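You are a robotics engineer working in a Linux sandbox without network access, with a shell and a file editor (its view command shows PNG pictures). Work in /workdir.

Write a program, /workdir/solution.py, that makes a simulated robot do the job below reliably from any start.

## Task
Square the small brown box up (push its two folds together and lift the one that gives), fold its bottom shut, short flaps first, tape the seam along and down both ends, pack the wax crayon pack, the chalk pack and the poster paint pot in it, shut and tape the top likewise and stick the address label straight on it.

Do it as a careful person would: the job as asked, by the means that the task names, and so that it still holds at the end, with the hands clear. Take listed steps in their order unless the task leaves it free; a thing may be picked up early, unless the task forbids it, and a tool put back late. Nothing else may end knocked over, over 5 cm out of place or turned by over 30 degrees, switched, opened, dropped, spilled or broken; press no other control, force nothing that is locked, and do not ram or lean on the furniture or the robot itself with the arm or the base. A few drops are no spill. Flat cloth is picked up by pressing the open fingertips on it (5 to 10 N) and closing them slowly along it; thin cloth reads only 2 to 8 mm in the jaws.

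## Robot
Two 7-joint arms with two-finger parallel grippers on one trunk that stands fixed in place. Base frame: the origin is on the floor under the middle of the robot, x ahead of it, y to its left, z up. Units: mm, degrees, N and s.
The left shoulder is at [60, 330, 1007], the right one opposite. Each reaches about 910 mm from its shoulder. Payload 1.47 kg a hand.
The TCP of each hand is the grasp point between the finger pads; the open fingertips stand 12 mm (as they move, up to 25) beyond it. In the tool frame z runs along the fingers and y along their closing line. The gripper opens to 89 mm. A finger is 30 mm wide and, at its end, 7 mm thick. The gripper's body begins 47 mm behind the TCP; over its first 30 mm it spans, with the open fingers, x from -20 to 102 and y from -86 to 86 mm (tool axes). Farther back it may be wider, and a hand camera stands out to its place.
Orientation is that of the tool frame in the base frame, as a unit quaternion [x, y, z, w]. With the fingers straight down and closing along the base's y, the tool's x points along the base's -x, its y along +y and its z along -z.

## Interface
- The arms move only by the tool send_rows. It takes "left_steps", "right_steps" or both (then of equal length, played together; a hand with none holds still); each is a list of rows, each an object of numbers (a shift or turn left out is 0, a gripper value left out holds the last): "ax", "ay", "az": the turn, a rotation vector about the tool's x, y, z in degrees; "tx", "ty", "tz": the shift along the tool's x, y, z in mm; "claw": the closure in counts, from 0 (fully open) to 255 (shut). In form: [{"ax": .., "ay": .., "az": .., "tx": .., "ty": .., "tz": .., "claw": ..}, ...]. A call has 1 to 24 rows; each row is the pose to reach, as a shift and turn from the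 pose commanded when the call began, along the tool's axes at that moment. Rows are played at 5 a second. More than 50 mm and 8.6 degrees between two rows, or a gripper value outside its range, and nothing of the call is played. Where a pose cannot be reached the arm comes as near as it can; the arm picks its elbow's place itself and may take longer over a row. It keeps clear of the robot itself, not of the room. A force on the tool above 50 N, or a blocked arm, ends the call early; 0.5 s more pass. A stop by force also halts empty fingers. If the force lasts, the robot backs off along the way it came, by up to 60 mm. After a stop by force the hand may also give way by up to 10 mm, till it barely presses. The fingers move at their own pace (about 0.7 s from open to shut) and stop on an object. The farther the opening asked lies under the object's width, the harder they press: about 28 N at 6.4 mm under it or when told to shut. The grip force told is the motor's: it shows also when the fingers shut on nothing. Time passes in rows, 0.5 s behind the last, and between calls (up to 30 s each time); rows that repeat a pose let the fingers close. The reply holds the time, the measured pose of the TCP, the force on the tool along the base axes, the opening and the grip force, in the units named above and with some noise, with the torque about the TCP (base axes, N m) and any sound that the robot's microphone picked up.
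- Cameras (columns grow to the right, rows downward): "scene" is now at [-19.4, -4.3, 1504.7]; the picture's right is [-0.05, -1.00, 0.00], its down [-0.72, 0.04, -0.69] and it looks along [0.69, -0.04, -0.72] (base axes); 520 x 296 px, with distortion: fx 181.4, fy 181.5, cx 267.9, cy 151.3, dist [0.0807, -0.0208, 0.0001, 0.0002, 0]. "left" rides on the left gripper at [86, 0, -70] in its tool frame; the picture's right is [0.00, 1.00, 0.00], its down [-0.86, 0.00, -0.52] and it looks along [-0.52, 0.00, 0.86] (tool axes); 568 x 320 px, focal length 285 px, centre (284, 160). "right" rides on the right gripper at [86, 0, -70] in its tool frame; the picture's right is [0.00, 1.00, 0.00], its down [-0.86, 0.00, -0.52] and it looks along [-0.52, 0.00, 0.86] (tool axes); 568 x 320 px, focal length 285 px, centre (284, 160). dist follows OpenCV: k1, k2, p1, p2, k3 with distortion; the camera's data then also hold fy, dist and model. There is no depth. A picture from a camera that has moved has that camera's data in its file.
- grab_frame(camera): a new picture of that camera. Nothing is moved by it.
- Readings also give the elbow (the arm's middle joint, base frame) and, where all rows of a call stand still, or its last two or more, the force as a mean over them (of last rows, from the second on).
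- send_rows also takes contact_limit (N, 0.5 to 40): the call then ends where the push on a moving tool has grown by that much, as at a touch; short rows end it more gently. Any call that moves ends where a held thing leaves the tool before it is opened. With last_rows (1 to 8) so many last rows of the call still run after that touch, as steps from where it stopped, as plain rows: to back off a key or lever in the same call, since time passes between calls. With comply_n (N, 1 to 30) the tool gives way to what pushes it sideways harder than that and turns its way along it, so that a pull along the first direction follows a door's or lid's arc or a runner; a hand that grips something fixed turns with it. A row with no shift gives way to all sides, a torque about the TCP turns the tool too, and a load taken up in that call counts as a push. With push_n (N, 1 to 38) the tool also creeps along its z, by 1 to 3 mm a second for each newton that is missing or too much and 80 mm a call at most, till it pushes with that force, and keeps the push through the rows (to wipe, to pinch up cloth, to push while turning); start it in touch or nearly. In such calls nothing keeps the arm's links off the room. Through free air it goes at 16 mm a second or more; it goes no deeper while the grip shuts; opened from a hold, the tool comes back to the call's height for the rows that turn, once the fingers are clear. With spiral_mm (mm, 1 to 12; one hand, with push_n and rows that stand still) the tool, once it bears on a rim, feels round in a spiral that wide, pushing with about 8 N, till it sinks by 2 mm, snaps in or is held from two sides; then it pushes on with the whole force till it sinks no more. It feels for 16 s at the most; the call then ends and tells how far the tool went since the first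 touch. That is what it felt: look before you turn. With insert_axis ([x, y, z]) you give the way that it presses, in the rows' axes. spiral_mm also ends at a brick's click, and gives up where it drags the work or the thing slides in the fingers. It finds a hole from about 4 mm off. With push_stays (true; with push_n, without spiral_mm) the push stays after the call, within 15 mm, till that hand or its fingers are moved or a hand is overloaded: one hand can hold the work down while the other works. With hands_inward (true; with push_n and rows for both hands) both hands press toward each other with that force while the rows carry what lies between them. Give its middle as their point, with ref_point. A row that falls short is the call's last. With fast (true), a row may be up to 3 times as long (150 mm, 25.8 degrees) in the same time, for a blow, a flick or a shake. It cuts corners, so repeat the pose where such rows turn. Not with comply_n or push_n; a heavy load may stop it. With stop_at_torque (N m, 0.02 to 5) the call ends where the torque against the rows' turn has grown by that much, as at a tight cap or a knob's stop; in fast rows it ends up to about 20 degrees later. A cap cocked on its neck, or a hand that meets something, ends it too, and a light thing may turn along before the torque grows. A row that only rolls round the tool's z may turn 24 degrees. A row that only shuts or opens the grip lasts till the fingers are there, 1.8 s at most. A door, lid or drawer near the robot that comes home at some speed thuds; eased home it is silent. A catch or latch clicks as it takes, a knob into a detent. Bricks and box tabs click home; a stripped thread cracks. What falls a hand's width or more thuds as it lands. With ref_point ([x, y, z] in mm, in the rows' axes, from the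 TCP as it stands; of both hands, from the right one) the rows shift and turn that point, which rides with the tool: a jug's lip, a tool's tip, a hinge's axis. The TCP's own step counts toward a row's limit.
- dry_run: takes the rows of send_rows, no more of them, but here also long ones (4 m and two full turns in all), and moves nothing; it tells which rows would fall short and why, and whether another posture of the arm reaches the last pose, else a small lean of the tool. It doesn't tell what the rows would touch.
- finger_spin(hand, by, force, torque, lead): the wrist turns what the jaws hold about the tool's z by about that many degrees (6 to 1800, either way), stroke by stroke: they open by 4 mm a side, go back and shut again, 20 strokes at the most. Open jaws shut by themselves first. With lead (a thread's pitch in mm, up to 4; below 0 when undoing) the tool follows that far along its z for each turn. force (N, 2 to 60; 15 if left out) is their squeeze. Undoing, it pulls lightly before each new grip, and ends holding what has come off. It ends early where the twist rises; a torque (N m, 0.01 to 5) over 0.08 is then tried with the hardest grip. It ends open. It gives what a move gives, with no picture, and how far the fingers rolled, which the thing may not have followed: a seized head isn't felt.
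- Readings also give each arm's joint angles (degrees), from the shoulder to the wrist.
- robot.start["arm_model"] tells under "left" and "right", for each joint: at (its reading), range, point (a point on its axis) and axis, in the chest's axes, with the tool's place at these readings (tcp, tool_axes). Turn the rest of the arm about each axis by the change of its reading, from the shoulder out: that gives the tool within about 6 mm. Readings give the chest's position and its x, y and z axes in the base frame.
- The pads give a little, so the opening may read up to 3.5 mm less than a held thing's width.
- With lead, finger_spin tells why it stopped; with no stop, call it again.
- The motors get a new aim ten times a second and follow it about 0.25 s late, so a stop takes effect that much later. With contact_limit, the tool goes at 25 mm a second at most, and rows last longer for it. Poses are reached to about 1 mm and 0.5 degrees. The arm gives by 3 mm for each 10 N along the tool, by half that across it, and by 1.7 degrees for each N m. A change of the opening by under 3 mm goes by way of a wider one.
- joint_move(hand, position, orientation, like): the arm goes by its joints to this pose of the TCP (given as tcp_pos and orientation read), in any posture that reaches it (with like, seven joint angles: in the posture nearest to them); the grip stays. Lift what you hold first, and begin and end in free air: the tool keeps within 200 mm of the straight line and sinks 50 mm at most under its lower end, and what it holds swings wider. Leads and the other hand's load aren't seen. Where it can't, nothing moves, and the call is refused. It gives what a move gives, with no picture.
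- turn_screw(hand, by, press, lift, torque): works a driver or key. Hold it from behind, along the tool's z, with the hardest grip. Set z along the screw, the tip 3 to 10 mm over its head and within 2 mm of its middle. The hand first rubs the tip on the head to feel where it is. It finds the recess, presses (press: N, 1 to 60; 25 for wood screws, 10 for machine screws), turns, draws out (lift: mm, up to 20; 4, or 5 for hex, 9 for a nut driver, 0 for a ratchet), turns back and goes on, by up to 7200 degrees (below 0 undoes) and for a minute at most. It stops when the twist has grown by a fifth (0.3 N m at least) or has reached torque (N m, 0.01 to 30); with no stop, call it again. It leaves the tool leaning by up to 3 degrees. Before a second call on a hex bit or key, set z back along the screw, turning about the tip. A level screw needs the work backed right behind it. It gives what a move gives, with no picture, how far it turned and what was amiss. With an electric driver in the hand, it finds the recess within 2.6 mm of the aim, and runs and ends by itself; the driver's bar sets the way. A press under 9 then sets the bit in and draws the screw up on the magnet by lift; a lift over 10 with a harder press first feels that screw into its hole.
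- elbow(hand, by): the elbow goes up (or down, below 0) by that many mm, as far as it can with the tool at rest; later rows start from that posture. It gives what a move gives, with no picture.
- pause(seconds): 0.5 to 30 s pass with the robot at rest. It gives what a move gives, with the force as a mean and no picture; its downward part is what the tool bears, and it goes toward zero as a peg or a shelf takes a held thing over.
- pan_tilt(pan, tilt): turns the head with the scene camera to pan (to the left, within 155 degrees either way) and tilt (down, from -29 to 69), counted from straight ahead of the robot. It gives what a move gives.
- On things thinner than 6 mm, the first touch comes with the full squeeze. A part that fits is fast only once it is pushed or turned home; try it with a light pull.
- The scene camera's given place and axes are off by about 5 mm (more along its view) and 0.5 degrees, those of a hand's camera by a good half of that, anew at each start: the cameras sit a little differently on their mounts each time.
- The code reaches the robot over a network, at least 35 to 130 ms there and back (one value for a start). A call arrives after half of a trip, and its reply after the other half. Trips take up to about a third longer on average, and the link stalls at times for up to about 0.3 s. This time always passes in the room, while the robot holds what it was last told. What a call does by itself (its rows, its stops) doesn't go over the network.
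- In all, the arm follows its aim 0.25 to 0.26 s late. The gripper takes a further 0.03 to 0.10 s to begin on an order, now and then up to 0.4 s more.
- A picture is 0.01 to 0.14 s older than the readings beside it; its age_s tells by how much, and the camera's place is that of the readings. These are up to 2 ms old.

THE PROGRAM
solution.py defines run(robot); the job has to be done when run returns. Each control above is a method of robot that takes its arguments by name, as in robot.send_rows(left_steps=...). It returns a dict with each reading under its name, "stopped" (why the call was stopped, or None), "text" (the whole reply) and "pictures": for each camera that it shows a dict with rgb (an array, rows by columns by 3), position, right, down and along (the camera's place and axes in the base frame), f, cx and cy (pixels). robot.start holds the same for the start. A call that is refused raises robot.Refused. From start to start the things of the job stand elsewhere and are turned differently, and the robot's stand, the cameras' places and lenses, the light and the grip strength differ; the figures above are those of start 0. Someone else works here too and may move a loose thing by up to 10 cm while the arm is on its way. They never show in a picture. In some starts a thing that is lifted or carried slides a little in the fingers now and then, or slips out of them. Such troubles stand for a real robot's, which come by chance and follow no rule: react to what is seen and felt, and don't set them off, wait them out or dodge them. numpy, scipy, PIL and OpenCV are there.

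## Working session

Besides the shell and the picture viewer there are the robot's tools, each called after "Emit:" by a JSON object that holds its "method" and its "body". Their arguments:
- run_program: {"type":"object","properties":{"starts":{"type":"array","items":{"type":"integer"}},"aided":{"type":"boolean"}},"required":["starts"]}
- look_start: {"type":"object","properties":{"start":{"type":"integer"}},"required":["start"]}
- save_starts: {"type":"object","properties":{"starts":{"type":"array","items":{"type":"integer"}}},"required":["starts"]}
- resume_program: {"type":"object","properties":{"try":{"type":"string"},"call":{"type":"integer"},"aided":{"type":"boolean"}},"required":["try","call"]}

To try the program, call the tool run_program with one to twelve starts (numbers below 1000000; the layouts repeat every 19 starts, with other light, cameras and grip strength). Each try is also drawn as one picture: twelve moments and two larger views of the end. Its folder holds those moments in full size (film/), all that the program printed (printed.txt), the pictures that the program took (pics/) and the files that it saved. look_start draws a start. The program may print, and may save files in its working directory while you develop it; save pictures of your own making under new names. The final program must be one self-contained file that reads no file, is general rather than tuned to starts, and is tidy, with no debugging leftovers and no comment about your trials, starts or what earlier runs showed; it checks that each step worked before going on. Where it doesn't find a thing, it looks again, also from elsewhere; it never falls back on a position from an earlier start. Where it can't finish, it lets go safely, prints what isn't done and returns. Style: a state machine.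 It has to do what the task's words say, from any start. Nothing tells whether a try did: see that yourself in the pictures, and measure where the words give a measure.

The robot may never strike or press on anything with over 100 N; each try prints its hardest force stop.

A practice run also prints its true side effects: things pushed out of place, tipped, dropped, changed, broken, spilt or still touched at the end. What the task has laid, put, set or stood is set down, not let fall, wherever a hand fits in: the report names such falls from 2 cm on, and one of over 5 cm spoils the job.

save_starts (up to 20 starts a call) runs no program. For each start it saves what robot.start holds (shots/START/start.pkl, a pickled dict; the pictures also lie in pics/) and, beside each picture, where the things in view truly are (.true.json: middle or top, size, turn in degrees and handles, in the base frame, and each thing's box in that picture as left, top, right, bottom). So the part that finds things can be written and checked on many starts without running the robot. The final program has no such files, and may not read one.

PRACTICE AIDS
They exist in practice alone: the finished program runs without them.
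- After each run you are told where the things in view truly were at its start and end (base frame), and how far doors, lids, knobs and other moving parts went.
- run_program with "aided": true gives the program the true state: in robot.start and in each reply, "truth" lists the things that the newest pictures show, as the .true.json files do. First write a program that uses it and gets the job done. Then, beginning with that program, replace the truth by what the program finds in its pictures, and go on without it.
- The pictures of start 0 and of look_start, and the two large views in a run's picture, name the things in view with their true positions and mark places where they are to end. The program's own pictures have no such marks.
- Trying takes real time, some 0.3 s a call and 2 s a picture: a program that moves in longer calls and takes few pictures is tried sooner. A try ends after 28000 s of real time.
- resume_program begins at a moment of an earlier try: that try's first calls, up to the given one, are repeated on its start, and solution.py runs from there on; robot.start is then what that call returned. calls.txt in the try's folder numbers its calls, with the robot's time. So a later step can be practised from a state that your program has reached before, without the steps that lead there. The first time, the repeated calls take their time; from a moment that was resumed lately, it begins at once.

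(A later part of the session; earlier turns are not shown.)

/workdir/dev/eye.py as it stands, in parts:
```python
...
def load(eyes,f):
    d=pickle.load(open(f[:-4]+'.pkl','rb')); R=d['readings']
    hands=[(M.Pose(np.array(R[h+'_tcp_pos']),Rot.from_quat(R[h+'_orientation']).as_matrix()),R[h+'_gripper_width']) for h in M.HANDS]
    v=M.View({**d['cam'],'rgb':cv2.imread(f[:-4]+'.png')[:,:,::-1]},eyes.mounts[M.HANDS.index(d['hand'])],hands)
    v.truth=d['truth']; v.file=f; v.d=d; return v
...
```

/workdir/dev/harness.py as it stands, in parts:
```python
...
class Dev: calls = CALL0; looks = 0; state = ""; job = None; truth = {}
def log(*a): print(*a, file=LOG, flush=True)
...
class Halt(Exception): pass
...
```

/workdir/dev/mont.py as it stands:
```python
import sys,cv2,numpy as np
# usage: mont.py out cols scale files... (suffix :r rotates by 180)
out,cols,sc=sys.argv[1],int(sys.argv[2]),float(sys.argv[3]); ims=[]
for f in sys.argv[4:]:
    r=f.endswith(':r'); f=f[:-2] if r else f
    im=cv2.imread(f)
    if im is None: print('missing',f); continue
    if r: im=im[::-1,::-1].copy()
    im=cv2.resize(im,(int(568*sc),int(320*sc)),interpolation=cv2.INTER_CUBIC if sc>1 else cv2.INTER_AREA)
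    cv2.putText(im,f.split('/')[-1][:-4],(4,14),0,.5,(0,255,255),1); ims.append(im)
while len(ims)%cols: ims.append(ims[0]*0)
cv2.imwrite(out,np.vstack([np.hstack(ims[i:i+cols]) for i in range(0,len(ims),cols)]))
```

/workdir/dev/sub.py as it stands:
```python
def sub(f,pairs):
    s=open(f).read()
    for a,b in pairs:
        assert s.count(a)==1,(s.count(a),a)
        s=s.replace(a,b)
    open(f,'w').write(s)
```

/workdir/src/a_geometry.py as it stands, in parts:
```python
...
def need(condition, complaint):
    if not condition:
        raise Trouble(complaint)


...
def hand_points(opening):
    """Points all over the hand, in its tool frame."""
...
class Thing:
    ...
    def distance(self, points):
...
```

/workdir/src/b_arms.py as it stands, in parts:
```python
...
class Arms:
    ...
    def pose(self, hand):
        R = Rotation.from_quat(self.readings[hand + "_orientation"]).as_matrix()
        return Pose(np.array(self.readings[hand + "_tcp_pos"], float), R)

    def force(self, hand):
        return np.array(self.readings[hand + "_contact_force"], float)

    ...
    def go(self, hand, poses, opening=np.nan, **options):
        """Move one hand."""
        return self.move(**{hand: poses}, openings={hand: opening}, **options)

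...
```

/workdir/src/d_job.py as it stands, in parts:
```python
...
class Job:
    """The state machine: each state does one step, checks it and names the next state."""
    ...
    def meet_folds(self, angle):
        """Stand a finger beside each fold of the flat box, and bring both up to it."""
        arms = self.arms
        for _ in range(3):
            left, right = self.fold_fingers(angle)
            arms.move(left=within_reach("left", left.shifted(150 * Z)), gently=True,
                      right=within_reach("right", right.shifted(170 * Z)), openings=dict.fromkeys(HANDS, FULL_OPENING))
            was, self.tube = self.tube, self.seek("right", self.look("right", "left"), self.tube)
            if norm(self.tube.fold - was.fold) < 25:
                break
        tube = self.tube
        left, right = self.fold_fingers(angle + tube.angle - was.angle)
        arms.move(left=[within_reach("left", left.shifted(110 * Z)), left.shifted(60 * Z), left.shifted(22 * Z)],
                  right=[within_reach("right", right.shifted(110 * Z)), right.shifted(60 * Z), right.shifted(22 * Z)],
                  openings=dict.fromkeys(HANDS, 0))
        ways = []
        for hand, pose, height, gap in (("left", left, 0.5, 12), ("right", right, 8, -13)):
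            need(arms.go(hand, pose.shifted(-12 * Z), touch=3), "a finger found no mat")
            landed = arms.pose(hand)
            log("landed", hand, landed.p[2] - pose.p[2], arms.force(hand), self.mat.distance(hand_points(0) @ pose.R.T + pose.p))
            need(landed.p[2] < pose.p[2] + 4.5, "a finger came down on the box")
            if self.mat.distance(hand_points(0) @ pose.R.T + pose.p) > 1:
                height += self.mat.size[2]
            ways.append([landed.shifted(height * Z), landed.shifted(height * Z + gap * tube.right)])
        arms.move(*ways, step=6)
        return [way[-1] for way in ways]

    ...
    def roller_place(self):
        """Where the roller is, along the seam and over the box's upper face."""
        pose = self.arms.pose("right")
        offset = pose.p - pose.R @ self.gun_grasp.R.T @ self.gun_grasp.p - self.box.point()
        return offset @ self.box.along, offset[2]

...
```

```bash
cd /workdir; cat dev/build.py dev/harness.py dev/lg.sh dev/mv.sh dev/eye.py dev/sub.py dev/x2.py; ls runs | tail -15; ls runs/047_start23 | head -40
```

```text
"""build.py [--truth] [--stop state[:n]] [--resume mem_file] [--final]"""
import sys,glob,re,os
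a=sys.argv[1:]; opt=lambda k,d=None: a[a.index(k)+1] if k in a else d
src=''.join(open(f).read() for f in sorted(glob.glob('/workdir/src/[a-d]_*.py')))
if '--final' not in a:
    st=opt('--stop','none').split(':'); mem=None; call=0
    if opt('--resume'):
        m=re.match(r'mem_(\d+)_(\w+)\.txt',os.path.basename(opt('--resume'))); call=int(m.group(1)); mem=(opt('--state',m.group(2)),open(opt('--resume')).read())
    job=src[src.index('\nclass Job'):]; states=sorted({n for n in re.findall(r'"(\w+)"',src[src.index('HOME = {'):]) if f'    def {n}(self):' in job})
    src+=f"\nSTATES={states}; TRUTH={'--truth' in a}; STOP={[st[0],int(st[1]) if len(st)>1 else 1]}; CALL0={call}; PEEK={opt('--peek','').split(':')}; MEMORY={mem!r}\n"+open('/workdir/dev/harness.py').read()+(open(opt('--extra')).read() if opt('--extra') else '')
open('/workdir/solution.py','w').write(src); compile(src,'solution.py','exec'); print('built',src.count('\n'),'lines')


# ================================================================ DEV HARNESS
import pickle, sys, traceback, time
from numpy import array
np.set_printoptions(precision=1, suppress=True, linewidth=200)
LOG = open("log.txt", "w")
class Dev: calls = CALL0; looks = 0; state = ""; job = None; truth = {}
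def log(*a): print(*a, file=LOG, flush=True)
def ints(v): return " ".join("%.0f" % a for a in v)
def where():
    f = sys._getframe()
    while f and not (f.f_code.co_name == Dev.state and "self" in f.f_locals): f = f.f_back
    return f.f_lineno if f else 0
def brief(T):
    o = []
    t = T.get("small brown box")
    if t: o.append(f"box[{ints(t['centre'])}] y{t['yaw']:.0f} t{t['tilt']}")
    for n, t in sorted(T.items()):
        if "now" in t and ("flap" in n and abs(t["now"]) > (0.5 if Dev.state == "turn_over" else 2.5) and not (Dev.state in ("take_gun", "tape", "lay_gun", "check_tape", "turn_over") and abs(t["now"] - 90) < 1.5) or n.endswith("right wall")): o.append("".join(w[0] for w in n.split()[3:5]) + "=%.0f" % t["now"])
    return " ".join(o)
def things_of(r):
    t = r.get("truth") or []
    if isinstance(t, dict): t = t.get("things", t)
    return {a["name"]: a for a in t}
_call = Arms.call
def call(self, control, **kw):
    try: r = _call(self, control, **kw)
    except Trouble as e: log("REFUSED", e); raise
    Dev.calls += 1
    if control == "grab_frame": return r
    hs = [h for h in HANDS if h + "_steps" in kw or kw.get("hand") == h]
    extra = [l[:200] for l in r["text"].split("\n") if "heard" in l or "out of reach" in l]
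    if r["stopped"]: extra.append("TOUCH" if "as much as" in r["stopped"] else "STOP " + r["stopped"][:120])
    log(Dev.calls, "L%d" % where(), "t%.0f" % r["clock"], *[f"|{h[0]} {ints(self.pose(h).p)} F {ints(self.force(h))} w{self.opening(h):.0f} J {ints(r[h + '_joint angles'])}" for h in hs],
        *[f"|({h[0]} F {ints(self.force(h))})" for h in HANDS if h not in hs and norm(self.force(h)) > 2.5], "|", brief(things_of(r)), *extra)
    if Dev.state == "tape" and Dev.job.gun_grasp: log("      roller s%.1f h%.1f" % Dev.job.roller_place(), "F %.1f %.1f" % (self.force("right") @ Dev.job.box.along, self.force("right")[2]))
    if PEEK[0] == Dev.state and Dev.calls >= int(PEEK[2]):
        for h in PEEK[1].split(","):
            cv2.imwrite("p%03d_%s.png" % (Dev.calls, h), _call(self, "grab_frame", camera=h)["pictures"][h]["rgb"][:, :, ::-1]); Dev.calls += 1
    return r
Arms.call = call
def picture(arms, hand):
    r = arms.call("grab_frame", camera=hand); p = r["pictures"][hand]; T = things_of(r)
    name = "v%03d_%s_%s" % (Dev.calls, Dev.state, hand[0])
    cv2.imwrite(name + ".png", p["rgb"][:, :, ::-1])
    pickle.dump(dict(cam={k: v for k, v in p.items() if k != "rgb"}, hand=hand, truth=T, line=where(), memory=memory(Dev.job),
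                     readings={k: v for k, v in arms.readings.items() if k.startswith(HANDS)}), open(name + ".pkl", "wb"))
    log(Dev.calls, "LOOK", name, brief(T)); Dev.truth = {**Dev.truth, **T}
    return p
Arms.picture = keep = picture
def memory(job):
    with np.printoptions(precision=4, floatmode="maxprec", threshold=10**6):
        return repr(dict(job={k: v for k, v in job.__dict__.items() if k not in ("arms", "eyes")}, mounts=job.eyes.mounts, carrying=job.arms.carrying))
def error(fit):
    T = Dev.truth; pre = "small brown box"
    t = T.get({"box": pre, "tape gun": "red tape gun"}.get(fit.name, fit.name))
    if t is None: return ""
    c = np.array(t["centre"])
    if isinstance(fit, (Tube, Box)):
        th = ([T[pre + n]["now"] for n in (" right wall", " left wall") if pre + n in T] + [90])[0]
    if isinstance(fit, Tube): d = [*(fit.fold - c + 112 * heading(t["yaw"]))[:2], wrap(fit.angle - t["yaw"] - 90), fit.opened - th]
    elif isinstance(fit, Box):
        s = 1 if fit.bottom_up else -1; a = t["yaw"] + 90; e = fit.foot - c - s * HALF_WIDTH * heading(a + s * (th - 90))
        d = [e @ fit.along, e @ fit.across, wrap(fit.angle - a), fit.shear - s * (th - 90)]
    elif isinstance(fit, Gun): d = [*(fit.roller - c - turn(Z, t["yaw"]) @ [143.5, -50, 0])[:2], wrap(fit.angle - t["yaw"])]
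    else: d = [*(fit.foot - c)[:2], 0 if fit.name == POT else wrap(fit.angle - t["yaw"] - 90, 180)]
    return "err " + " ".join("%.1f" % v for v in d) + (" BIG" if np.abs(d).max() > 4 else "")
_best = Eyes.best_fit
def best_fit(self, views, guess, extent):
    t0 = time.process_time(); s, fit = _best(self, views, guess, extent)
    more = "shear %.1f flaps %s" % (fit.shear, ints(fit.flaps.values())) if isinstance(fit, Box) else "opened %.0f" % fit.opened if isinstance(fit, Tube) else ""
    log(Dev.calls, "SEE", fit.name, "sup %.2f" % s, ints(fit.middle), "a%.1f" % fit.angle, more, error(fit), "cpu %.1f" % (time.process_time() - t0))
    return s, fit
Eyes.best_fit = best_fit
class Halt(Exception): pass
def wrap_state(name):
    method = getattr(Job, name)
    def wrapped(self):
        if name == STOP[0]:
            STOP[1] -= 1
            if STOP[1] <= 0: raise Halt()
        Dev.state = name; log("=====", name, Dev.calls)
        open("mem_%03d_%s.txt" % (Dev.calls, name), "w").write(memory(self))
        try: return method(self)
        except Trouble as e:
            log("!!!!! TROUBLE", Dev.calls, [f.lineno for f in traceback.extract_tb(sys.exc_info()[2]) if f.name == name], e); print("@%d" % Dev.calls, end=" ")
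            if name not in RECOVERY:
                for h in HANDS: keep(self.arms, h)
            raise
    setattr(Job, name, wrapped)
for name in STATES: wrap_state(name)
def run(robot):
    job = Dev.job = Job(Arms(robot), Eyes())
    if MEMORY:
        m = eval(MEMORY[1]); job.__dict__.update(m["job"]); job.eyes.mounts[:] = m["mounts"]; job.arms.carrying = m["carrying"]; job.state = MEMORY[0]
    try: job.run(); print("END", job.state, Dev.calls)
    except Halt: print("HALT", job.state, Dev.calls)
    except Exception as e:
        tb = traceback.extract_tb(sys.exc_info()[2]); log(traceback.format_exc())
        print("CRASH", Dev.state, "call", Dev.calls, [f.lineno for f in tb if f.name == Dev.state], repr(e)[:200])
        for h in HANDS: keep(job.arms, h)
#!/bin/bash
# lg.sh run from to [J]: compact log
if [ -z "$4" ]; then F='s/ J( -?[0-9]+){7}//g'; else F='s/zzzz//'; fi
awk -v a=$2 -v b=$3 '($1+0>=a && $1+0<=b) || (/^=====/ && $3+0>=a && $3+0<=b)' /workdir/runs/$1/log.txt | sed -E "$F" | sed -E 's/ -0 / 0 /g' | sed -E "s/ L[0-9]+ t/ t/; s/box\[/[/; s/ t90//; s/ \| / /" | cut -c1-${W:-230}
#!/bin/bash
# mv.sh run cols scale n1 n2 ... : montage of a run's kept pictures by call number
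r=$1; c=$2; s=$3; shift 3; fs=()
for n in "$@"; do fs+=($(ls /workdir/runs/$r/[vp]$(printf %03d $n)_*.png | head -1)); done
rm -f /workdir/m.png; /workdir/dev/py /workdir/dev/mont.py /workdir/m.png $c $s "${fs[@]}"
import sys,glob,pickle,types,time,numpy as np,cv2
from scipy.spatial.transform import Rotation as Rot
src=''.join(open(f).read() for f in sorted(glob.glob('/workdir/src/[a-d]_*.py')))
M=types.ModuleType('sol'); sys.modules['sol']=M; exec(compile(src,'sol','exec'),M.__dict__)
np.set_printoptions(precision=1,suppress=True,linewidth=190)
X,Y,Z=M.X,M.Y,M.Z
def load(eyes,f):
    d=pickle.load(open(f[:-4]+'.pkl','rb')); R=d['readings']
    hands=[(M.Pose(np.array(R[h+'_tcp_pos']),Rot.from_quat(R[h+'_orientation']).as_matrix()),R[h+'_gripper_width']) for h in M.HANDS]
    v=M.View({**d['cam'],'rgb':cv2.imread(f[:-4]+'.png')[:,:,::-1]},eyes.mounts[M.HANDS.index(d['hand'])],hands)
    v.truth=d['truth']; v.file=f; v.d=d; return v
def views(eyes,run,pat): return [load(eyes,f) for f in sorted(glob.glob(f'/workdir/runs/{run}/v*_{pat}.png'))]
def merged(vs):
    T={}
    for v in vs: T.update(v.truth)
    return T
def mem(v): return eval(v.d['memory'],{**M.__dict__,'array':np.array})
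def t_tube(T):
    t=T['small brown box']; th=[T[n]['now'] for n in ('small brown box right wall','small brown box left wall') if n in T]+[180-T[n]['now'] for n in('small brown box back wall',) if n in T]
    return M.Tube(M.at_height(np.array(t['centre'])-112*M.heading(t['yaw']),732),t['yaw']+90,th[0] if th else 2)
def t_gun(T):
    t=T['red tape gun']; return M.Gun(M.at_height(np.array(t['centre'])+M.turn(Z,t['yaw'])@[143.5,-50,0],759),t['yaw'])
def t_thing(T,n):
    t=T[n]; return M.Thing(n,M.at_height(t['centre'],t['foot_top_z'][0]+(n==M.LABEL)),M.wrap(t['yaw']+90,180),M.SIZES[n])
def t_box(T,prior):
    t=T['small brown box']; a=t['yaw']+90; pre='small brown box '
    th=[T[pre+n]['now'] for n in('right wall','left wall') if pre+n in T]+[180-T[pre+n]['now'] for n in('back wall',) if pre+n in T]
    s=1 if prior.bottom_up else -1; shear=s*(th[0]-90) if th else prior.shear
    names=dict(far='right',near='left',left='back' if s>0 else 'front',right='front' if s>0 else 'back')
    flaps={k:T.get(pre+v+(' bottom flap' if s>0 else ' top flap'),{'now':prior.flaps[k]})['now'] for k,v in names.items()}
    return M.Box(M.at_height(np.array(t['centre'])+s*M.HALF_WIDTH*M.heading(a+shear),732),a,prior.bottom_up,shear,flaps)
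def draw(v,things,sc=2,crop=None):
    im=cv2.imread(v.file[:-4]+'.png'); im=np.clip(im*(110/im.mean()),0,255).astype(np.uint8); im[np.isnan(v.rgb[...,0])]//=2
    im=cv2.resize(im,None,fx=sc,fy=sc,interpolation=cv2.INTER_CUBIC); allp=[]
    for t in things:
        sh=t.shape(); o,seen,px,cl=v.edges(sh,2); P=v.project(o.points(sh)); allp.append(P)
        for p,s,c in zip(P,seen,cl): cv2.circle(im,tuple(np.int32((p+.5)*sc*4)),5,(0,255,0) if c>.35 else (0,0,255) if s else (255,255,0),-1,cv2.LINE_AA,2)
    if crop:
        c=(np.median(np.vstack(allp),axis=0)*sc).astype(int) if crop is True else np.int32(np.array(crop)*sc); x=np.clip(c[0]-284,0,im.shape[1]-568); y=np.clip(c[1]-200,0,im.shape[0]-400); im=im[y:y+400,x:x+568].copy()
    cv2.putText(im,v.file.split('runs/')[-1][:-4],(4,14),0,.45,(0,255,255)); return im
def sheet(ims,cols):
    ims=list(ims)
    while len(ims)%cols: ims.append(ims[0]*0)
    cv2.imwrite('/workdir/m.png',np.vstack([np.hstack(ims[i:i+cols]) for i in range(0,len(ims),cols)]))
class Dims:
    def __init__(s,L,spread): s.L=L; s.L0=list(L); s.SPREAD=spread
    def varied(s,*d): s.L[:]=[a+b for a,b in zip(s.L0,d)]; return s
    def shape(s): return []
RUNS=[r.split('/')[-1] for r in sorted(glob.glob('/workdir/runs/04*_start*')) if len(glob.glob(r+'/v*_survey_?.png'))>=6]
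import os
def calibrated(run):
    e=M.Eyes(); f=f'/workdir/runs/{run}/mounts.npy'
    if os.path.exists(f): e.mounts[:]=np.load(f); return e
    vs=views(e,run,'survey_?'); e.find(vs[:2],M.Thing(M.MAT,np.array([680,-300,730.]),0,M.SIZES[M.MAT]),(60,170),(0,)); mat=e.last[1]
    e.find(vs[:2],M.Tube(mat.top+187*Y,0),(70,70),range(-40,41,5)); e.fit(vs,[mat,e.last[1]],True); np.save(f,e.mounts); return e
def sub(f,pairs):
    s=open(f).read()
    for a,b in pairs:
        assert s.count(a)==1,(s.count(a),a)
        s=s.replace(a,b)
    open(f,'w').write(s)

def straighten(self):
    arms = self.arms; Dev.state = "straighten"
    def pos(n): t = things_of(arms.readings).get(n); return (t["centre"], t["yaw"], t["tilt"]) if t else None
    for name in GOODS:
        good = self.things[name]
        for tilt, way, force in ((0, -X, 3), (30, X, 3), (30, -X, 8)):
            R = upright(0, tilt)
            p = touching(good.top, R, -Z)
            arms.go("left", p.shifted(90 * Z), 0, gently=True); arms.go("left", p.shifted(6 * Z))
            arms.press("left", force); a = pos(name); f0 = arms.force("left")
            arms.go("left", arms.aim["left"].shifted(14 * way), step=4, loaded=True); f = arms.force("left")
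            arms.shift("left", 40 * Z); b = pos(name)
            log("EXP", name, tilt, ints(way), force, "F", f0, f, a, "->", b)
            if b: good = replace(good, foot=at_height(b[0], 730))
        arms.shift("left", 80 * Z)
    raise Halt()
Job.straighten = straighten
045_start4
045_start5
046_start4
046_start5
047_start20
047_start23
047_start26
048_start26
049_start26
050_start26
051_start26
052_start26
053_start26
054_start26
055_start20
calls.txt
film
film.png
log.txt
mem_000_survey.txt
mem_019_straighten.txt
mem_028_square_up.txt
mem_047_stand_up.txt
mem_063_fold_short_flaps.txt
mem_079_fold_long_flaps.txt
mem_098_take_gun.txt
mem_110_tape.txt
mem_136_lay_gun.txt
mem_143_check_tape.txt
mem_151_turn_over.txt
mem_176_spread_flaps.txt
mem_186_fetch.txt
mem_193_pass_on.txt
mem_198_fetch.txt
mem_208_pack.txt
mem_220_fetch.txt
mem_227_pass_on.txt
mem_232_fetch.txt
mem_242_pack.txt
mem_254_fetch.txt
mem_267_free_hands.txt
mem_269_fetch.txt
mem_281_pack.txt
mem_293_fold_short_flaps.txt
mem_309_fold_long_flaps.txt
mem_327_take_gun.txt
mem_339_tape.txt
mem_364_lay_gun.txt
mem_371_check_tape.txt
mem_379_take_label.txt
mem_392_stick_label.txt
pics
printed.txt
solution.py
v004_survey_r.pkl
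```

```bash
cd /workdir; sed -n '/===== tape 110/,/===== lay_gun 136/p' runs/047_start23/log.txt | sed -E 's/ J( -?[0-9]+){7}//g' | cut -c1-170; echo; sed -n '/===== take_gun 327/,/===== check_tape 371/p' runs/047_start23/log.txt | sed -E 's/ J( -?[0-9]+){7}//g' | cut -c1-170
```

```text
===== tape 110
111 L1144 t279 |r 758 -337 1121 F 0 -0 -5 w22 |(l F -2 3 19) | box[578 -314 858] y-32 t90
      roller s-151.1 h29.8 F -0.6 -4.7
112 L1144 t281 |r 803 -365 1017 F -0 -1 -4 w22 |(l F -2 3 20) | box[578 -314 858] y-32 t90 rw=91
      roller s-144.1 h-57.6 F -0.1 -4.0
113 L1145 t283 |r 788 -355 1017 F 0 0 -4 w22 |(l F -3 3 19) | box[578 -314 858] y-32 t90 rw=91 TOUCH
      roller s-126.8 h-57.8 F -0.4 -3.9
114 L1150 t288 |r 756 -337 1097 F -0 -1 -5 w22 |(l F -1 1 19) | box[578 -314 858] y-32 t90 heard: rip, rip
      roller s-105.7 h14.6 F -0.1 -4.7
115 L1150 t290 |r 741 -326 1101 F -0 -0 -4 w22 |(l F -3 2 20) | box[578 -314 858] y-32 t90
      roller s-96.6 h15.8 F 0.1 -3.8
116 L1151 t291 |r 740 -326 1097 F 0 -0 -3 w22 |(l F -2 2 20) | box[578 -314 858] y-32 t90 heard: rip TOUCH
      roller s-95.6 h12.3 F -0.2 -2.6
117 L1153 t295 |r 659 -273 1098 F 2 -1 4 w22 |(l F -2 2 19) | box[578 -314 858] y-32 t90 heard: rip, rip, rip
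      roller s0.0 h12.1 F -1.7 4.1
118 L1157 t297 |l 537 -194 948 F 0 0 0 w50 |(r F -1 1 -2) | box[579 -312 858] y-32 t90 STOP stopped in row 2 (left hand): the held thing left the tool; the commanded pose
      roller s2.1 h12.1 F 1.1 -2.3
119 L1157 t298 |l 534 -196 965 F 0 -1 -0 w50 |(r F 0 0 -3) | box[579 -312 858] y-32 t90
      roller s1.0 h12.2 F -0.3 -3.4
120 L1158 t301 |l 623 -167 963 F -0 0 -0 w0 |(r F 0 0 -3) | box[579 -312 858] y-32 t90 rw=91
      roller s0.6 h12.1 F -0.2 -2.9
121 L1159 t302 |l 622 -168 941 F 0 0 0 w0 |(r F 0 0 -3) | box[579 -312 858] y-32 t90 rw=91
      roller s0.8 h12.2 F -0.1 -3.3
122 L1160 t304 |l 622 -169 931 F -3 2 16 w0 |(r F 0 0 -4) | box[579 -313 858] y-32 t90 rw=91
      roller s0.7 h12.1 F -0.1 -4.4
123 L1162 t310 |r 524 -187 1097 F 1 -0 3 w22 |(l F -2 1 17) | box[579 -313 858] y-32 t90 rw=91 heard: rip, rip
      roller s62.8 h11.4 F -1.3 3.1
124 L1162 t314 |r 430 -125 1062 F 0 0 -1 w22 |(l F -2 3 16) | box[579 -313 858] y-32 t90 rw=91 heard: rip, rip
      roller s108.5 h11.1 F -0.2 -1.1
125 L1163 t320 |r 389 -99 1011 F -2 2 -4 w22 |(l F -1 3 17) | box[579 -313 858] y-32 t90 rw=91 heard: rip
      roller s124.6 h-4.7 F 2.9 -4.1
126 L1163 t321 |r 383 -96 998 F 0 0 -4 w22 |(l F -1 2 16) | box[579 -313 858] y-32 t90 rw=91
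      roller s125.1 h-7.8 F -0.4 -3.6
127 L1171 t323 |r 383 -96 984 F -2 1 -4 w22 |(l F -2 1 17) | box[579 -313 858] y-32 t90 rw=91
      roller s124.6 h-21.2 F 2.0 -3.6
128 L1171 t324 |r 384 -96 964 F -3 2 -4 w22 |(l F -1 0 17) | box[579 -313 858] y-32 t90 rw=91 heard: rip
      roller s123.9 h-41.1 F 4.2 -4.1
129 L1171 t326 |r 384 -96 943 F -3 2 -4 w22 |(l F -1 1 17) | box[579 -313 858] y-32 t90 rw=91
      roller s123.7 h-61.9 F 3.7 -4.3
130 L1175 t328 |r 409 -113 980 F -2 1 -5 w22 |(l F -2 1 17) | box[579 -313 858] y-32 t90 rw=91
      roller s123.2 h-62.2 F 2.4 -4.8
131 L1175 t329 |r 424 -122 995 F -3 1 -4 w22 |(l F -0 1 16) | box[579 -313 858] y-32 t90 rw=91
      roller s123.1 h-62.3 F 3.2 -4.1
132 L1175 t330 |r 433 -128 1002 F -2 2 -5 w22 |(l F 0 1 17) | box[579 -313 858] y-32 t90 rw=91
      roller s123.1 h-61.7 F 2.9 -4.6
133 L1175 t331 |r 441 -133 1009 F -4 1 -3 w22 |(l F -1 1 16) | box[579 -313 858] y-32 t90 rw=91 heard: snap
      roller s124.7 h-61.5 F 3.7 -3.1
134 L1178 t333 |r 415 -117 1009 F -1 -0 -5 w22 |(l F -0 0 17) | box[579 -313 858] y-32 t90 rw=91
      roller s152.7 h-60.1 F 0.6 -4.6
135 L1179 t337 |r 619 -247 1173 F 0 1 -3 w22 |(l F -2 2 17) | box[579 -313 858] y-32 t90 rw=91
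      roller s-0.6 h80.7 F 0.0 -2.7
136 L1181 t339 |l 627 -161 965 F -0 0 -0 w0 |(r F -0 -0 -4) | box[579 -310 858] y-32 t90 rw=91
      roller s-0.6 h80.8 F 0.0 -4.1
===== lay_gun 136

===== take_gun 327
328 L1113 t785 |r 581 -469 1059 F -0 1 -1 w89 |(l F -2 5 19) | box[665 -188 784] y-31 t90
329 L1114 t786 |r 580 -470 1060 F 0 0 0 w89 |(l F -3 4 19) | box[665 -188 784] y-31 t90
330 L1115 t790 |r 682 -637 974 F -0 0 0 w89 |(l F -2 4 19) | box[665 -188 784] y-31 t90
331 LOOK v331_take_gun_r box[665 -188 784] y-31 t90
331 SEE tape gun sup 0.95 710 -626 759 a0.1  err 0.6 1.1 0.1 cpu 0.1
332 L1122 t792 |r 672 -633 872 F 0 0 0 w89 |(l F -3 4 20) | box[665 -188 784] y-31 t90
333 LOOK v333_take_gun_r box[665 -188 784] y-31 t90
333 SEE tape gun sup 0.97 711 -627 759 a0.1  err 1.7 -0.7 0.1 cpu 0.1
334 L1123 t793 |r 673 -634 816 F 0 1 0 w44 |(l F -2 3 19) | box[665 -188 784] y-31 t90
335 L1124 t796 |r 672 -632 758 F -1 -0 0 w44 |(l F -2 4 18) | box[665 -188 784] y-31 t90
336 L1125 t798 |r 672 -633 759 F -1 0 3 w22 |(l F -3 3 18) | box[665 -188 784] y-31 t90
337 L1127 t799 |r 672 -634 783 F 0 1 -4 w22 |(l F -3 4 19) | box[665 -188 784] y-31 t90
338 L1130 t802 |r 653 -625 830 F -1 1 -4 w22 |(l F -2 5 18) | box[665 -189 784] y-31 t90
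339 L1131 t806 |r 599 -450 1043 F -0 -0 -4 w22 |(l F -2 4 19) | box[665 -189 784] y-31 t90
===== tape 339
340 L1144 t811 |r 768 -341 1045 F -0 0 -4 w22 |(l F -1 5 20) | box[665 -189 784] y-31 t90
      roller s-151.9 h27.9 F 0.2 -3.9
341 L1144 t814 |r 812 -368 940 F -0 -0 -5 w22 |(l F -2 4 20) | box[665 -189 784] y-31 t90
      roller s-142.2 h-60.6 F 0.3 -4.6
342 L1145 t815 |r 797 -359 943 F 0 -0 -4 w22 |(l F -2 4 20) | box[665 -189 784] y-31 t90 heard: rip TOUCH
      roller s-126.1 h-58.1 F -0.1 -3.9
343 L1150 t821 |r 766 -340 1025 F 0 -0 -4 w22 |(l F -2 4 19) | box[665 -189 784] y-31 t90
      roller s-106.3 h17.0 F -0.1 -4.1
344 L1150 t822 |r 749 -331 1029 F 0 1 -4 w22 |(l F -2 4 21) | box[665 -189 784] y-31 t90
      roller s-97.9 h17.4 F 0.2 -3.5
345 L1151 t824 |r 748 -330 1023 F 1 -0 -2 w22 |(l F -2 4 20) | box[665 -189 784] y-31 t90 heard: snap, rip TOUCH
      roller s-96.5 h12.0 F -1.0 -1.7
346 L1153 t828 |r 667 -280 1023 F 2 -1 5 w22 |(l F -2 5 21) | box[665 -189 784] y-31 t90 heard: rip, rip, rip
      roller s-0.8 h11.9 F -2.1 5.2
347 L1157 t829 |l 538 -205 874 F 0 0 0 w50 | box[665 -189 784] y-31 t90 STOP stopped in row 2 (left hand): the held thing left the tool; the commanded pose is now the mea
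      roller s1.7 h12.2 F 0.4 -1.7
348 L1157 t830 |l 536 -207 891 F 0 1 0 w50 |(r F -0 0 -3) | box[665 -189 784] y-31 t90
      roller s0.0 h12.2 F 0.2 -3.4
349 L1158 t833 |l 627 -173 887 F -1 -0 -0 w0 | box[665 -189 784] y-31 t90
      roller s-0.6 h12.0 F -1.4 -1.8
350 L1159 t834 |l 628 -175 867 F 1 0 1 w0 | box[665 -189 784] y-31 t90
      roller s-0.2 h12.2 F -1.2 -1.4
351 L1160 t836 |l 628 -175 857 F -4 6 18 w0 | box[665 -189 784] y-31 t90
      roller s0.4 h12.3 F -0.6 -1.6
352 L1162 t842 |r 531 -198 1023 F 1 -0 2 w22 |(l F -5 5 17) | box[665 -189 784] y-31 t90 heard: rip, rip, rip
      roller s60.2 h11.9 F -0.7 1.8
353 L1162 t846 |r 433 -139 988 F -1 -0 0 w22 |(l F -3 5 18) | box[665 -189 784] y-31 t90 heard: rip, rip
      roller s107.6 h11.7 F 0.5 0.2
354 L1163 t851 |r 391 -114 936 F -2 2 -4 w22 |(l F -3 3 18) | box[666 -189 784] y-31 t90 heard: rip
      roller s125.0 h-5.8 F 2.7 -4.5
355 L1163 t853 |r 386 -110 925 F -3 2 -5 w22 |(l F -2 3 18) | box[666 -189 784] y-31 t90
      roller s125.1 h-7.7 F 3.3 -5.2
356 L1171 t854 |r 386 -110 910 F -4 2 -4 w22 |(l F -2 4 17) | box[666 -189 784] y-31 t90
      roller s124.6 h-22.3 F 4.1 -3.6
357 L1171 t856 |r 386 -110 891 F -2 2 -4 w22 |(l F -3 4 18) | box[666 -189 784] y-31 t90
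      roller s124.9 h-41.8 F 3.0 -4.0
358 L1171 t858 |r 387 -110 869 F -4 2 -3 w22 |(l F -2 2 17) | box[666 -189 784] y-31 t90 heard: snap, rip
      roller s124.5 h-64.1 F 4.3 -3.3
359 L1175 t859 |r 412 -126 908 F -1 0 -4 w22 |(l F -1 1 16) | box[666 -189 784] y-31 t90
      roller s123.7 h-61.0 F 1.1 -3.9
360 L1175 t861 |r 426 -134 922 F -2 2 -4 w22 |(l F -1 3 17) | box[666 -189 784] y-31 t90
      roller s124.0 h-60.3 F 2.9 -3.5
361 L1175 t862 |r 434 -140 929 F -4 2 -4 w22 |(l F -1 3 17) | box[666 -189 784] y-31 t90 heard: snap
      roller s124.0 h-60.2 F 4.2 -3.5
362 L1178 t864 |r 409 -124 929 F 0 -0 -4 w22 |(l F -1 3 17) | box[666 -189 784] y-31 t90
      roller s152.7 h-59.9 F -0.4 -3.7
363 L1179 t869 |r 625 -255 1100 F 1 -0 -4 w22 |(l F -0 2 17) | box[666 -189 784] y-31 t90
      roller s0.3 h82.0 F -0.6 -4.1
364 L1181 t870 |l 632 -168 891 F -0 -0 -0 w0 |(r F 1 0 -4) | box[666 -189 784] y-31 t90
      roller s-0.2 h81.8 F -0.5 -3.7
===== lay_gun 364
365 L1191 t876 |r 600 -450 1037 F -0 -0 -4 w22 | box[666 -189 784] y-31 t90
366 L1191 t880 |r 650 -622 829 F 0 -0 -3 w22 | box[666 -189 784] y-31 t90
367 L1193 t882 |r 672 -637 769 F 0 0 -3 w22 | box[666 -189 784] y-31 t90
368 L1194 t884 |r 671 -634 760 F -0 -0 -1 w22 | box[666 -189 784] y-31 t90 TOUCH
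369 L1195 t884 |r 671 -635 760 F 1 0 1 w44 | box[666 -189 784] y-31 t90
370 L1196 t886 |r 671 -634 831 F 0 -1 0 w44 | box[666 -189 784] y-31 t90
371 L1200 t888 |r 581 -470 1059 F 0 1 -1 w44 | box[666 -189 784] y-31 t90 rw=91
===== check_tape 371
```

```bash
cd /workdir; ls runs/047_start23/v3[67]* runs/047_start23/v14*; dev/mv.sh 047_start23 2 1.4 145 146 148 373 374 376; cat runs/047_start23/printed.txt | tail -20
```

```text
runs/047_start23/v145_check_tape_l.pkl
runs/047_start23/v145_check_tape_l.png
runs/047_start23/v146_check_tape_r.pkl
runs/047_start23/v146_check_tape_r.png
runs/047_start23/v148_check_tape_r.pkl
runs/047_start23/v148_check_tape_r.png
runs/047_start23/v373_check_tape_l.pkl
runs/047_start23/v373_check_tape_l.png
runs/047_start23/v374_check_tape_r.pkl
runs/047_start23/v374_check_tape_r.png
runs/047_start23/v376_check_tape_r.pkl
runs/047_start23/v376_check_tape_r.png
@267 fetch: the right hand lost its load
END None 420
```

View /workdir/m.png

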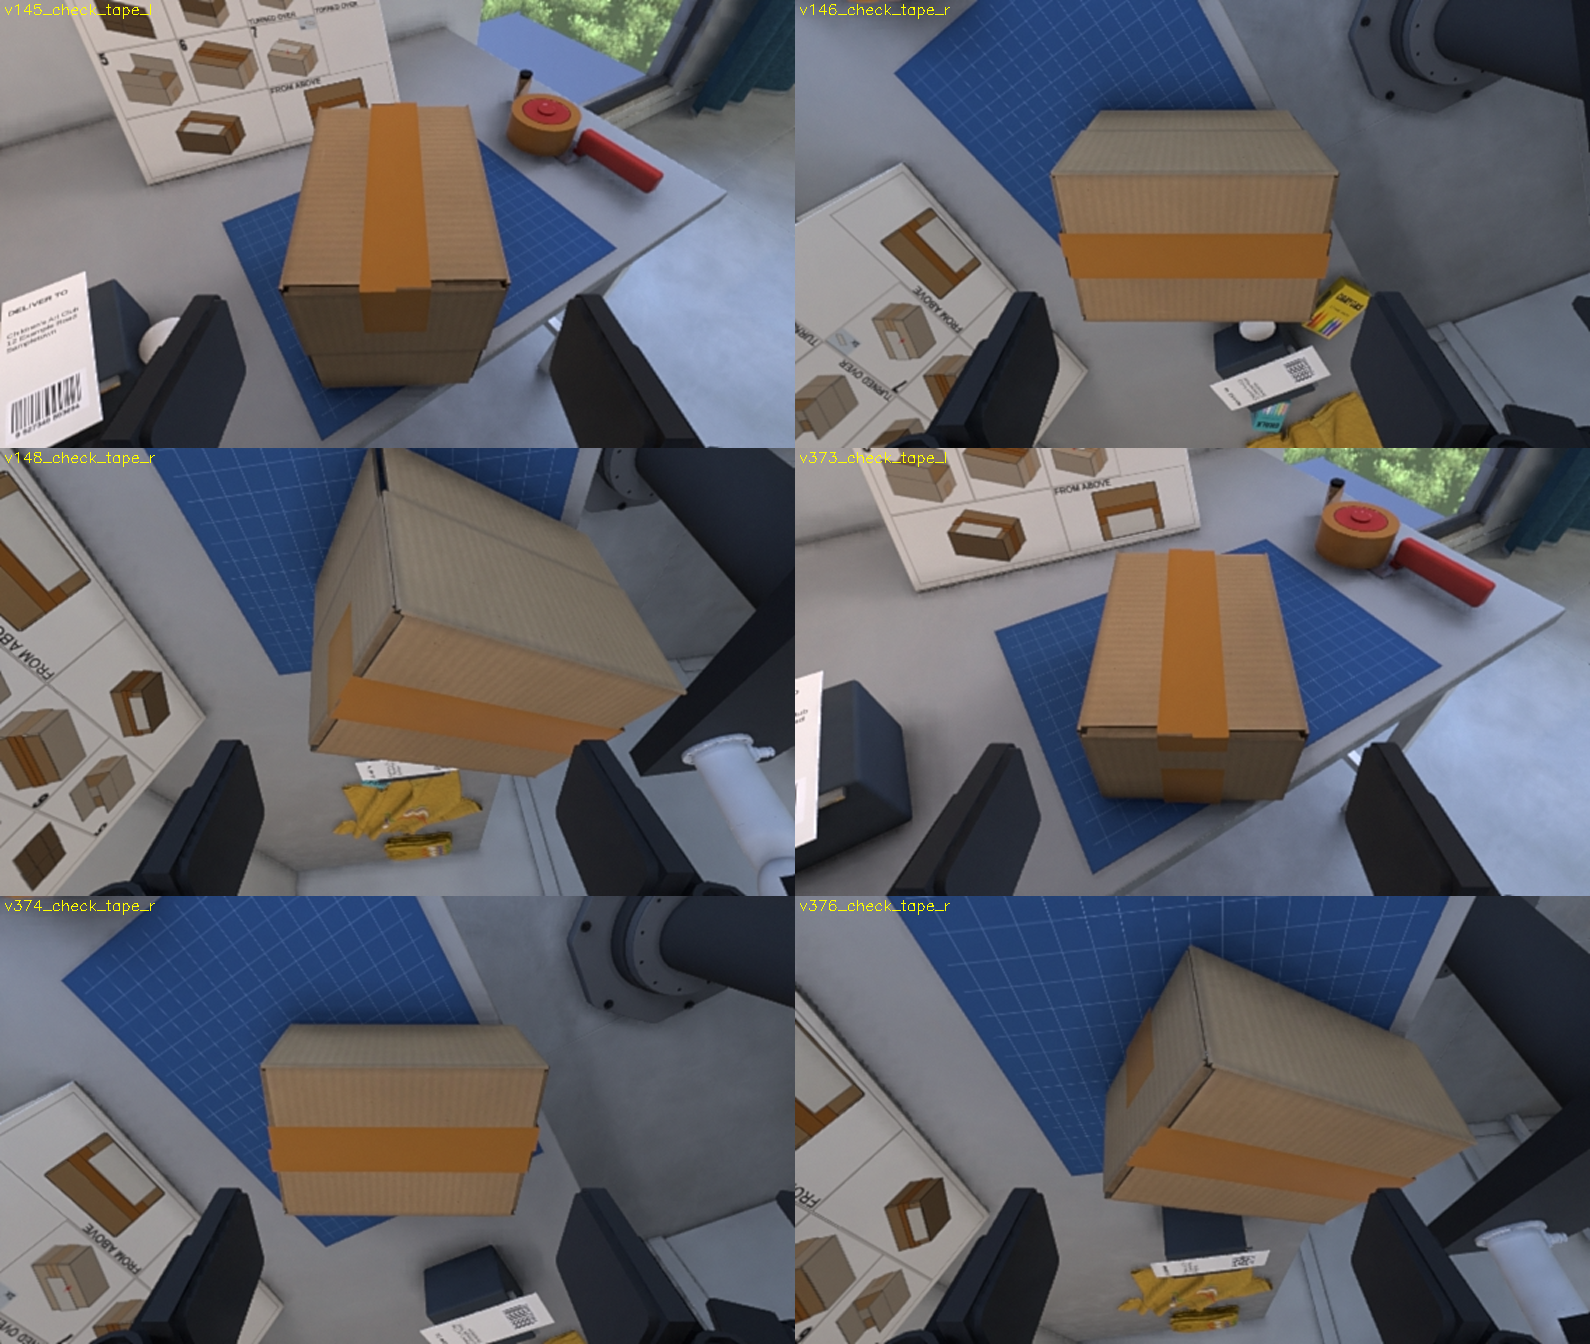

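```bash
cd /workdir; cat > dev/t1.py <<'E'
import glob,re
for f in sorted(glob.glob('/workdir/runs/0[3-5]*/log.txt')):
    L=open(f).read().split('\n'); i=0
    while i<len(L):
        if L[i].startswith('===== tape'):
            j=i+1; out=[]; up='?'
            while j<len(L) and not L[j].startswith(('=====','!!!!')):
                l=L[j]
                if l.strip().startswith('roller'):
                    p=L[j-1]; m=re.search(r's(\S+) h(\S+) F (\S+) (\S+)',l); h=re.search(r'heard: ([a-z, ]*[a-z])',p)
                    b=re.search(r'box\[\d+ -?\d+ (\d+)',p)
                    if b: up='BOT' if int(b.group(1))>820 else 'TOP'
                    snd=''.join(w.strip()[0].upper() for w in h.group(1).split(',')) if h else ''
                    if m and ' |r ' in p:
                        s,hh,F=float(m.group(1)),float(m.group(2)),float(m.group(3))
                        if s<-90 and snd: out.append(f'[{s:.0f},{hh:.0f}]{snd}')
                        elif s<-90 and hh<20 and s>-130: out.append(f'[{s:.0f},{hh:.0f}]')
                        elif s>115 and s<140 : out.append(f'({hh:.0f}:{F:.1f}){snd}')
                j+=1
            print(f.split('/')[-2],up,' '.join(out)); i=j
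        else: i+=1
E
dev/py dev/t1.py | tail -50 | cut -c1-220
```

```text
039_start0 ? 
040_start0 TOP [-107,-55]
041_start0 BOT [-125,-55] [-102,18]R [-96,19] [-95,10]SR (5:4.2)R (3:3.5) (-9:2.4)R (-21:4.8)R (-38:4.8) (-56:3.9)R (-55:1.2) (-56:2.3) (-55:3.5)S
042_start9 BOT [-128,-58] [-98,20]RR [-93,20]R (5:0.5) (5:1.1)
043_start0 BOT [-126,-58] [-105,18] [-97,18] [-96,9]R (-6:3.0)R (-7:1.6) (-23:3.9) (-42:2.4)R (-64:5.3)R (-64:3.5) (-63:2.1) (-62:1.6) (-62:3.1)S
043_start0 TOP [-126,-57] [-105,16] [-97,17] [-96,10]R
043_start1 BOT [-127,-58] [-107,16]R [-97,18] [-96,11]R (3:6.8) (-11:3.8)R (-24:3.9) (-44:5.4)R (-65:3.3) (-64:3.3) (-62:2.9) (-62:2.3) (-62:4.7)S
043_start9 BOT [-127,-59] [-105,18] [-97,18] [-96,10]R (-6:2.1)R (-7:-0.1) (-22:1.9) (-42:4.0)R (-63:4.4) (-62:2.6) (-61:2.6) (-61:2.8)S
044_start0 BOT [-126,-58] [-113,18] [-95,18] [-95,16]R (6:1.0) (-0:-0.4) (-12:0.8) (-33:-4.0)
045_start0 BOT [-126,-57] [-106,16] [-98,16] [-97,11]R (3:5.4) (-10:2.9)R (-23:3.6) (-44:4.0)R (-64:4.1) (-62:2.9) (-62:2.4) (-62:2.5) (-61:3.9)S
046_start5 BOT [-126,-57] [-106,17] [-97,17] [-96,10]R (-6:3.8)R (-8:-0.6) (-23:2.7) (-43:5.3)R (-64:2.7) (-63:2.5) (-62:2.2) (-62:2.2)S
046_start5 TOP [-125,-56]R [-106,14] [-98,16] [-97,10]SR (-6:2.7)R (-9:2.9) (-22:3.2) (-42:3.7)R (-64:4.7)SR (-62:2.9) (-62:1.6) (-61:3.3) (-61:1.9)S
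047_start20 BOT [-126,-59] [-106,16] [-97,18] [-96,9]R (-4:3.9)R (-7:1.7) (-22:4.3)R (-42:4.5)R (-64:3.7) (-62:2.3) (-62:3.3) (-62:1.8) (-62:2.9)S
047_start23 BOT [-127,-58] [-106,15]RR [-97,16] [-96,12]R (-5:2.9)R (-8:-0.4) (-21:2.0) (-41:4.2)R (-62:3.7) (-62:2.4) (-62:3.2) (-62:2.9) (-62:3.7)S
047_start23 TOP [-126,-58]R [-106,17] [-98,17] [-96,12]SR (-6:2.7)R (-8:3.3) (-22:4.1) (-42:3.0) (-64:4.3)SR (-61:1.1) (-60:2.9) (-60:4.2)S
```

```bash
cd /workdir; ls runs/047_start20/v*check* runs/046_start5/v*check* runs/046_start5/v*spread* runs/046_start5/v*turn* 2>/dev/null | grep png; sed -n '342,346p' runs/047_start23/calls.txt | cut -c1-400; dev/py - <<'E'
import pickle
d=pickle.load(open('/workdir/runs/047_start23/v376_check_tape_r.pkl','rb'))
for n,t in d['truth'].items(): print(n, {k:v for k,v in t.items() if k in('centre','size','yaw','now','foot_top_z')})
E
```

```text
runs/046_start5/v159_check_tape_l.png
runs/046_start5/v160_check_tape_r.png
runs/046_start5/v187_turn_over_r.png
runs/046_start5/v197_spread_flaps_r.png
runs/046_start5/v376_check_tape_l.png
runs/046_start5/v377_check_tape_r.png
runs/047_start20/v150_check_tape_l.png
runs/047_start20/v151_check_tape_r.png
runs/047_start20/v153_check_tape_r.png
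342 815.3 s send_rows
343 820.7 s send_rows
344 822.2 s send_rows
345 823.5 s send_rows
346 827.5 s send_rows
small brown box {'centre': [666.0, -189.0, 784.0], 'size': [220.0, 101.0, 4.0], 'yaw': -31.0, 'foot_top_z': [734.0, 835.0]}
wax crayon pack {'centre': [579.0, -243.0, 750.0], 'size': [55.0, 95.0, 22.0], 'yaw': -92.0, 'foot_top_z': [739.0, 761.0]}
small brown box inside {'size': [208.0, 138.0], 'yaw': -31.0}
chalk pack {'centre': [584.0, -246.0, 779.0], 'size': [48.0, 86.0, 36.0], 'yaw': 88.0, 'foot_top_z': [761.0, 797.0]}
poster paint pot {'centre': [664.0, -282.0, 767.0], 'size': [48.0, 48.0, 56.0], 'yaw': 83.0, 'foot_top_z': [739.0, 795.0]}
address label {'centre': [685.0, 70.0, 805.0], 'size': [70.0, 164.0, 0.0], 'yaw': -91.0, 'foot_top_z': [804.0, 806.0]}
small brown box right top flap {'centre': [688.0, -291.0, 831.0], 'now': 90.0}
small brown box back top flap {'centre': [603.0, -286.0, 835.0], 'now': 90.1}
small brown box right wall {'centre': [720.0, -311.0, 784.0], 'now': 91.2}
small brown box left top flap {'centre': [561.0, -217.0, 831.0], 'now': 90.0}
small brown box back wall {'centre': [584.0, -319.0, 784.0], 'now': 88.8}
small brown box left wall {'centre': [529.0, -196.0, 784.0], 'now': 91.2}
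small brown box front top flap {'centre': [646.0, -221.0, 835.0], 'now': 90.3}
small brown box back bottom flap {'centre': [603.0, -286.0, 734.0], 'now': 90.0}
small brown box left bottom flap {'centre': [561.0, -217.0, 737.0], 'now': 89.7}
red tape gun {'centre': [706.0, -616.0, 759.0], 'size': [307.0, 125.0, 58.0], 'yaw': 0.0, 'foot_top_z': [730.0, 788.0]}
```

```bash
cd /workdir; rm -f m.png; dev/py dev/mont.py m.png 2 1.2 runs/047_start20/v150_check_tape_l.png runs/047_start20/v153_check_tape_r.png runs/046_start5/v159_check_tape_l.png runs/046_start5/v376_check_tape_l.png runs/046_start5/v160_check_tape_r.png runs/046_start5/v377_check_tape_r.png
```

```text
(no output)
```

View /workdir/m.png

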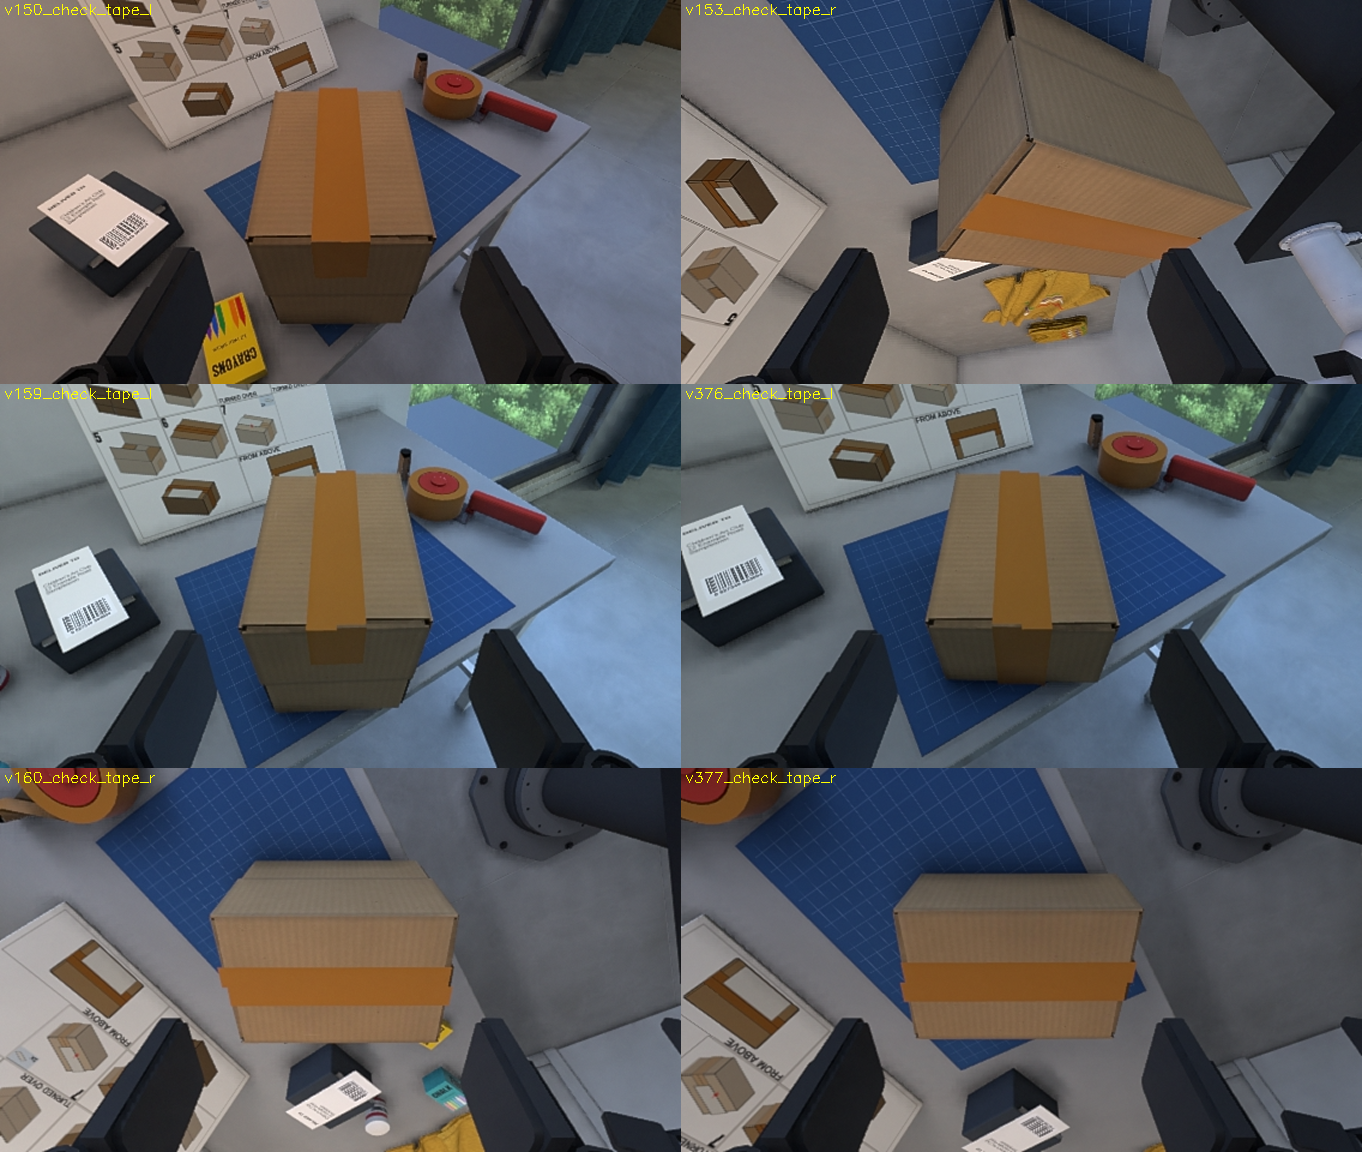

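```bash
cd /workdir; dev/py - <<'E'
import sys; sys.path.insert(0,'/workdir/dev')
from sub import sub
sub('/workdir/src/d_job.py',[('''            log("landed", hand, landed.p[2] - pose.p[2], arms.force(hand), self.mat.distance(hand_points(0) @ pose.R.T + pose.p))\n''','')])
E
cat > dev/x3.py <<'E'

def tape(self):
    arms, at = self.arms, self.gun_on_box; Dev.state = "tape"
    lean = -15; H = -58
    arms.go("right", [at(-150, 30, 5), at(-142, H, lean)], step=25, swing=6, gently=True)
    need(arms.go("right", at(-108, H, lean), touch=1), "the roller did not meet the box")
    log(arms.readings["text"])
    wall = self.roller_place()[0]
    self.box = box = replace(self.box, foot=self.box.foot + (wall + 125.3) * self.box.along)
    for d in (2, 4, 6, 8):
        arms.go("right", at(-125.3 + d, H, lean), step=2, loaded=True)
    for h in range(H + 8, 0, 8):
        arms.go("right", at(-125.3 + 8, h, lean), step=4, loaded=True)
    for s, h, t in ((-116.5, 3, -15), (-114, 7, -12), (-110, 9, -8), (-102, 9, -5), (-90, 9, -5), (-70, 9, -5)):
        arms.go("right", at(s, h, t), step=3, loaded=True)
    raise Halt()
Job.tape = tape
E
dev/py dev/build.py --resume runs/047_start23/mem_339_tape.txt --extra dev/x3.py
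```

```text
built 1590 lines
```

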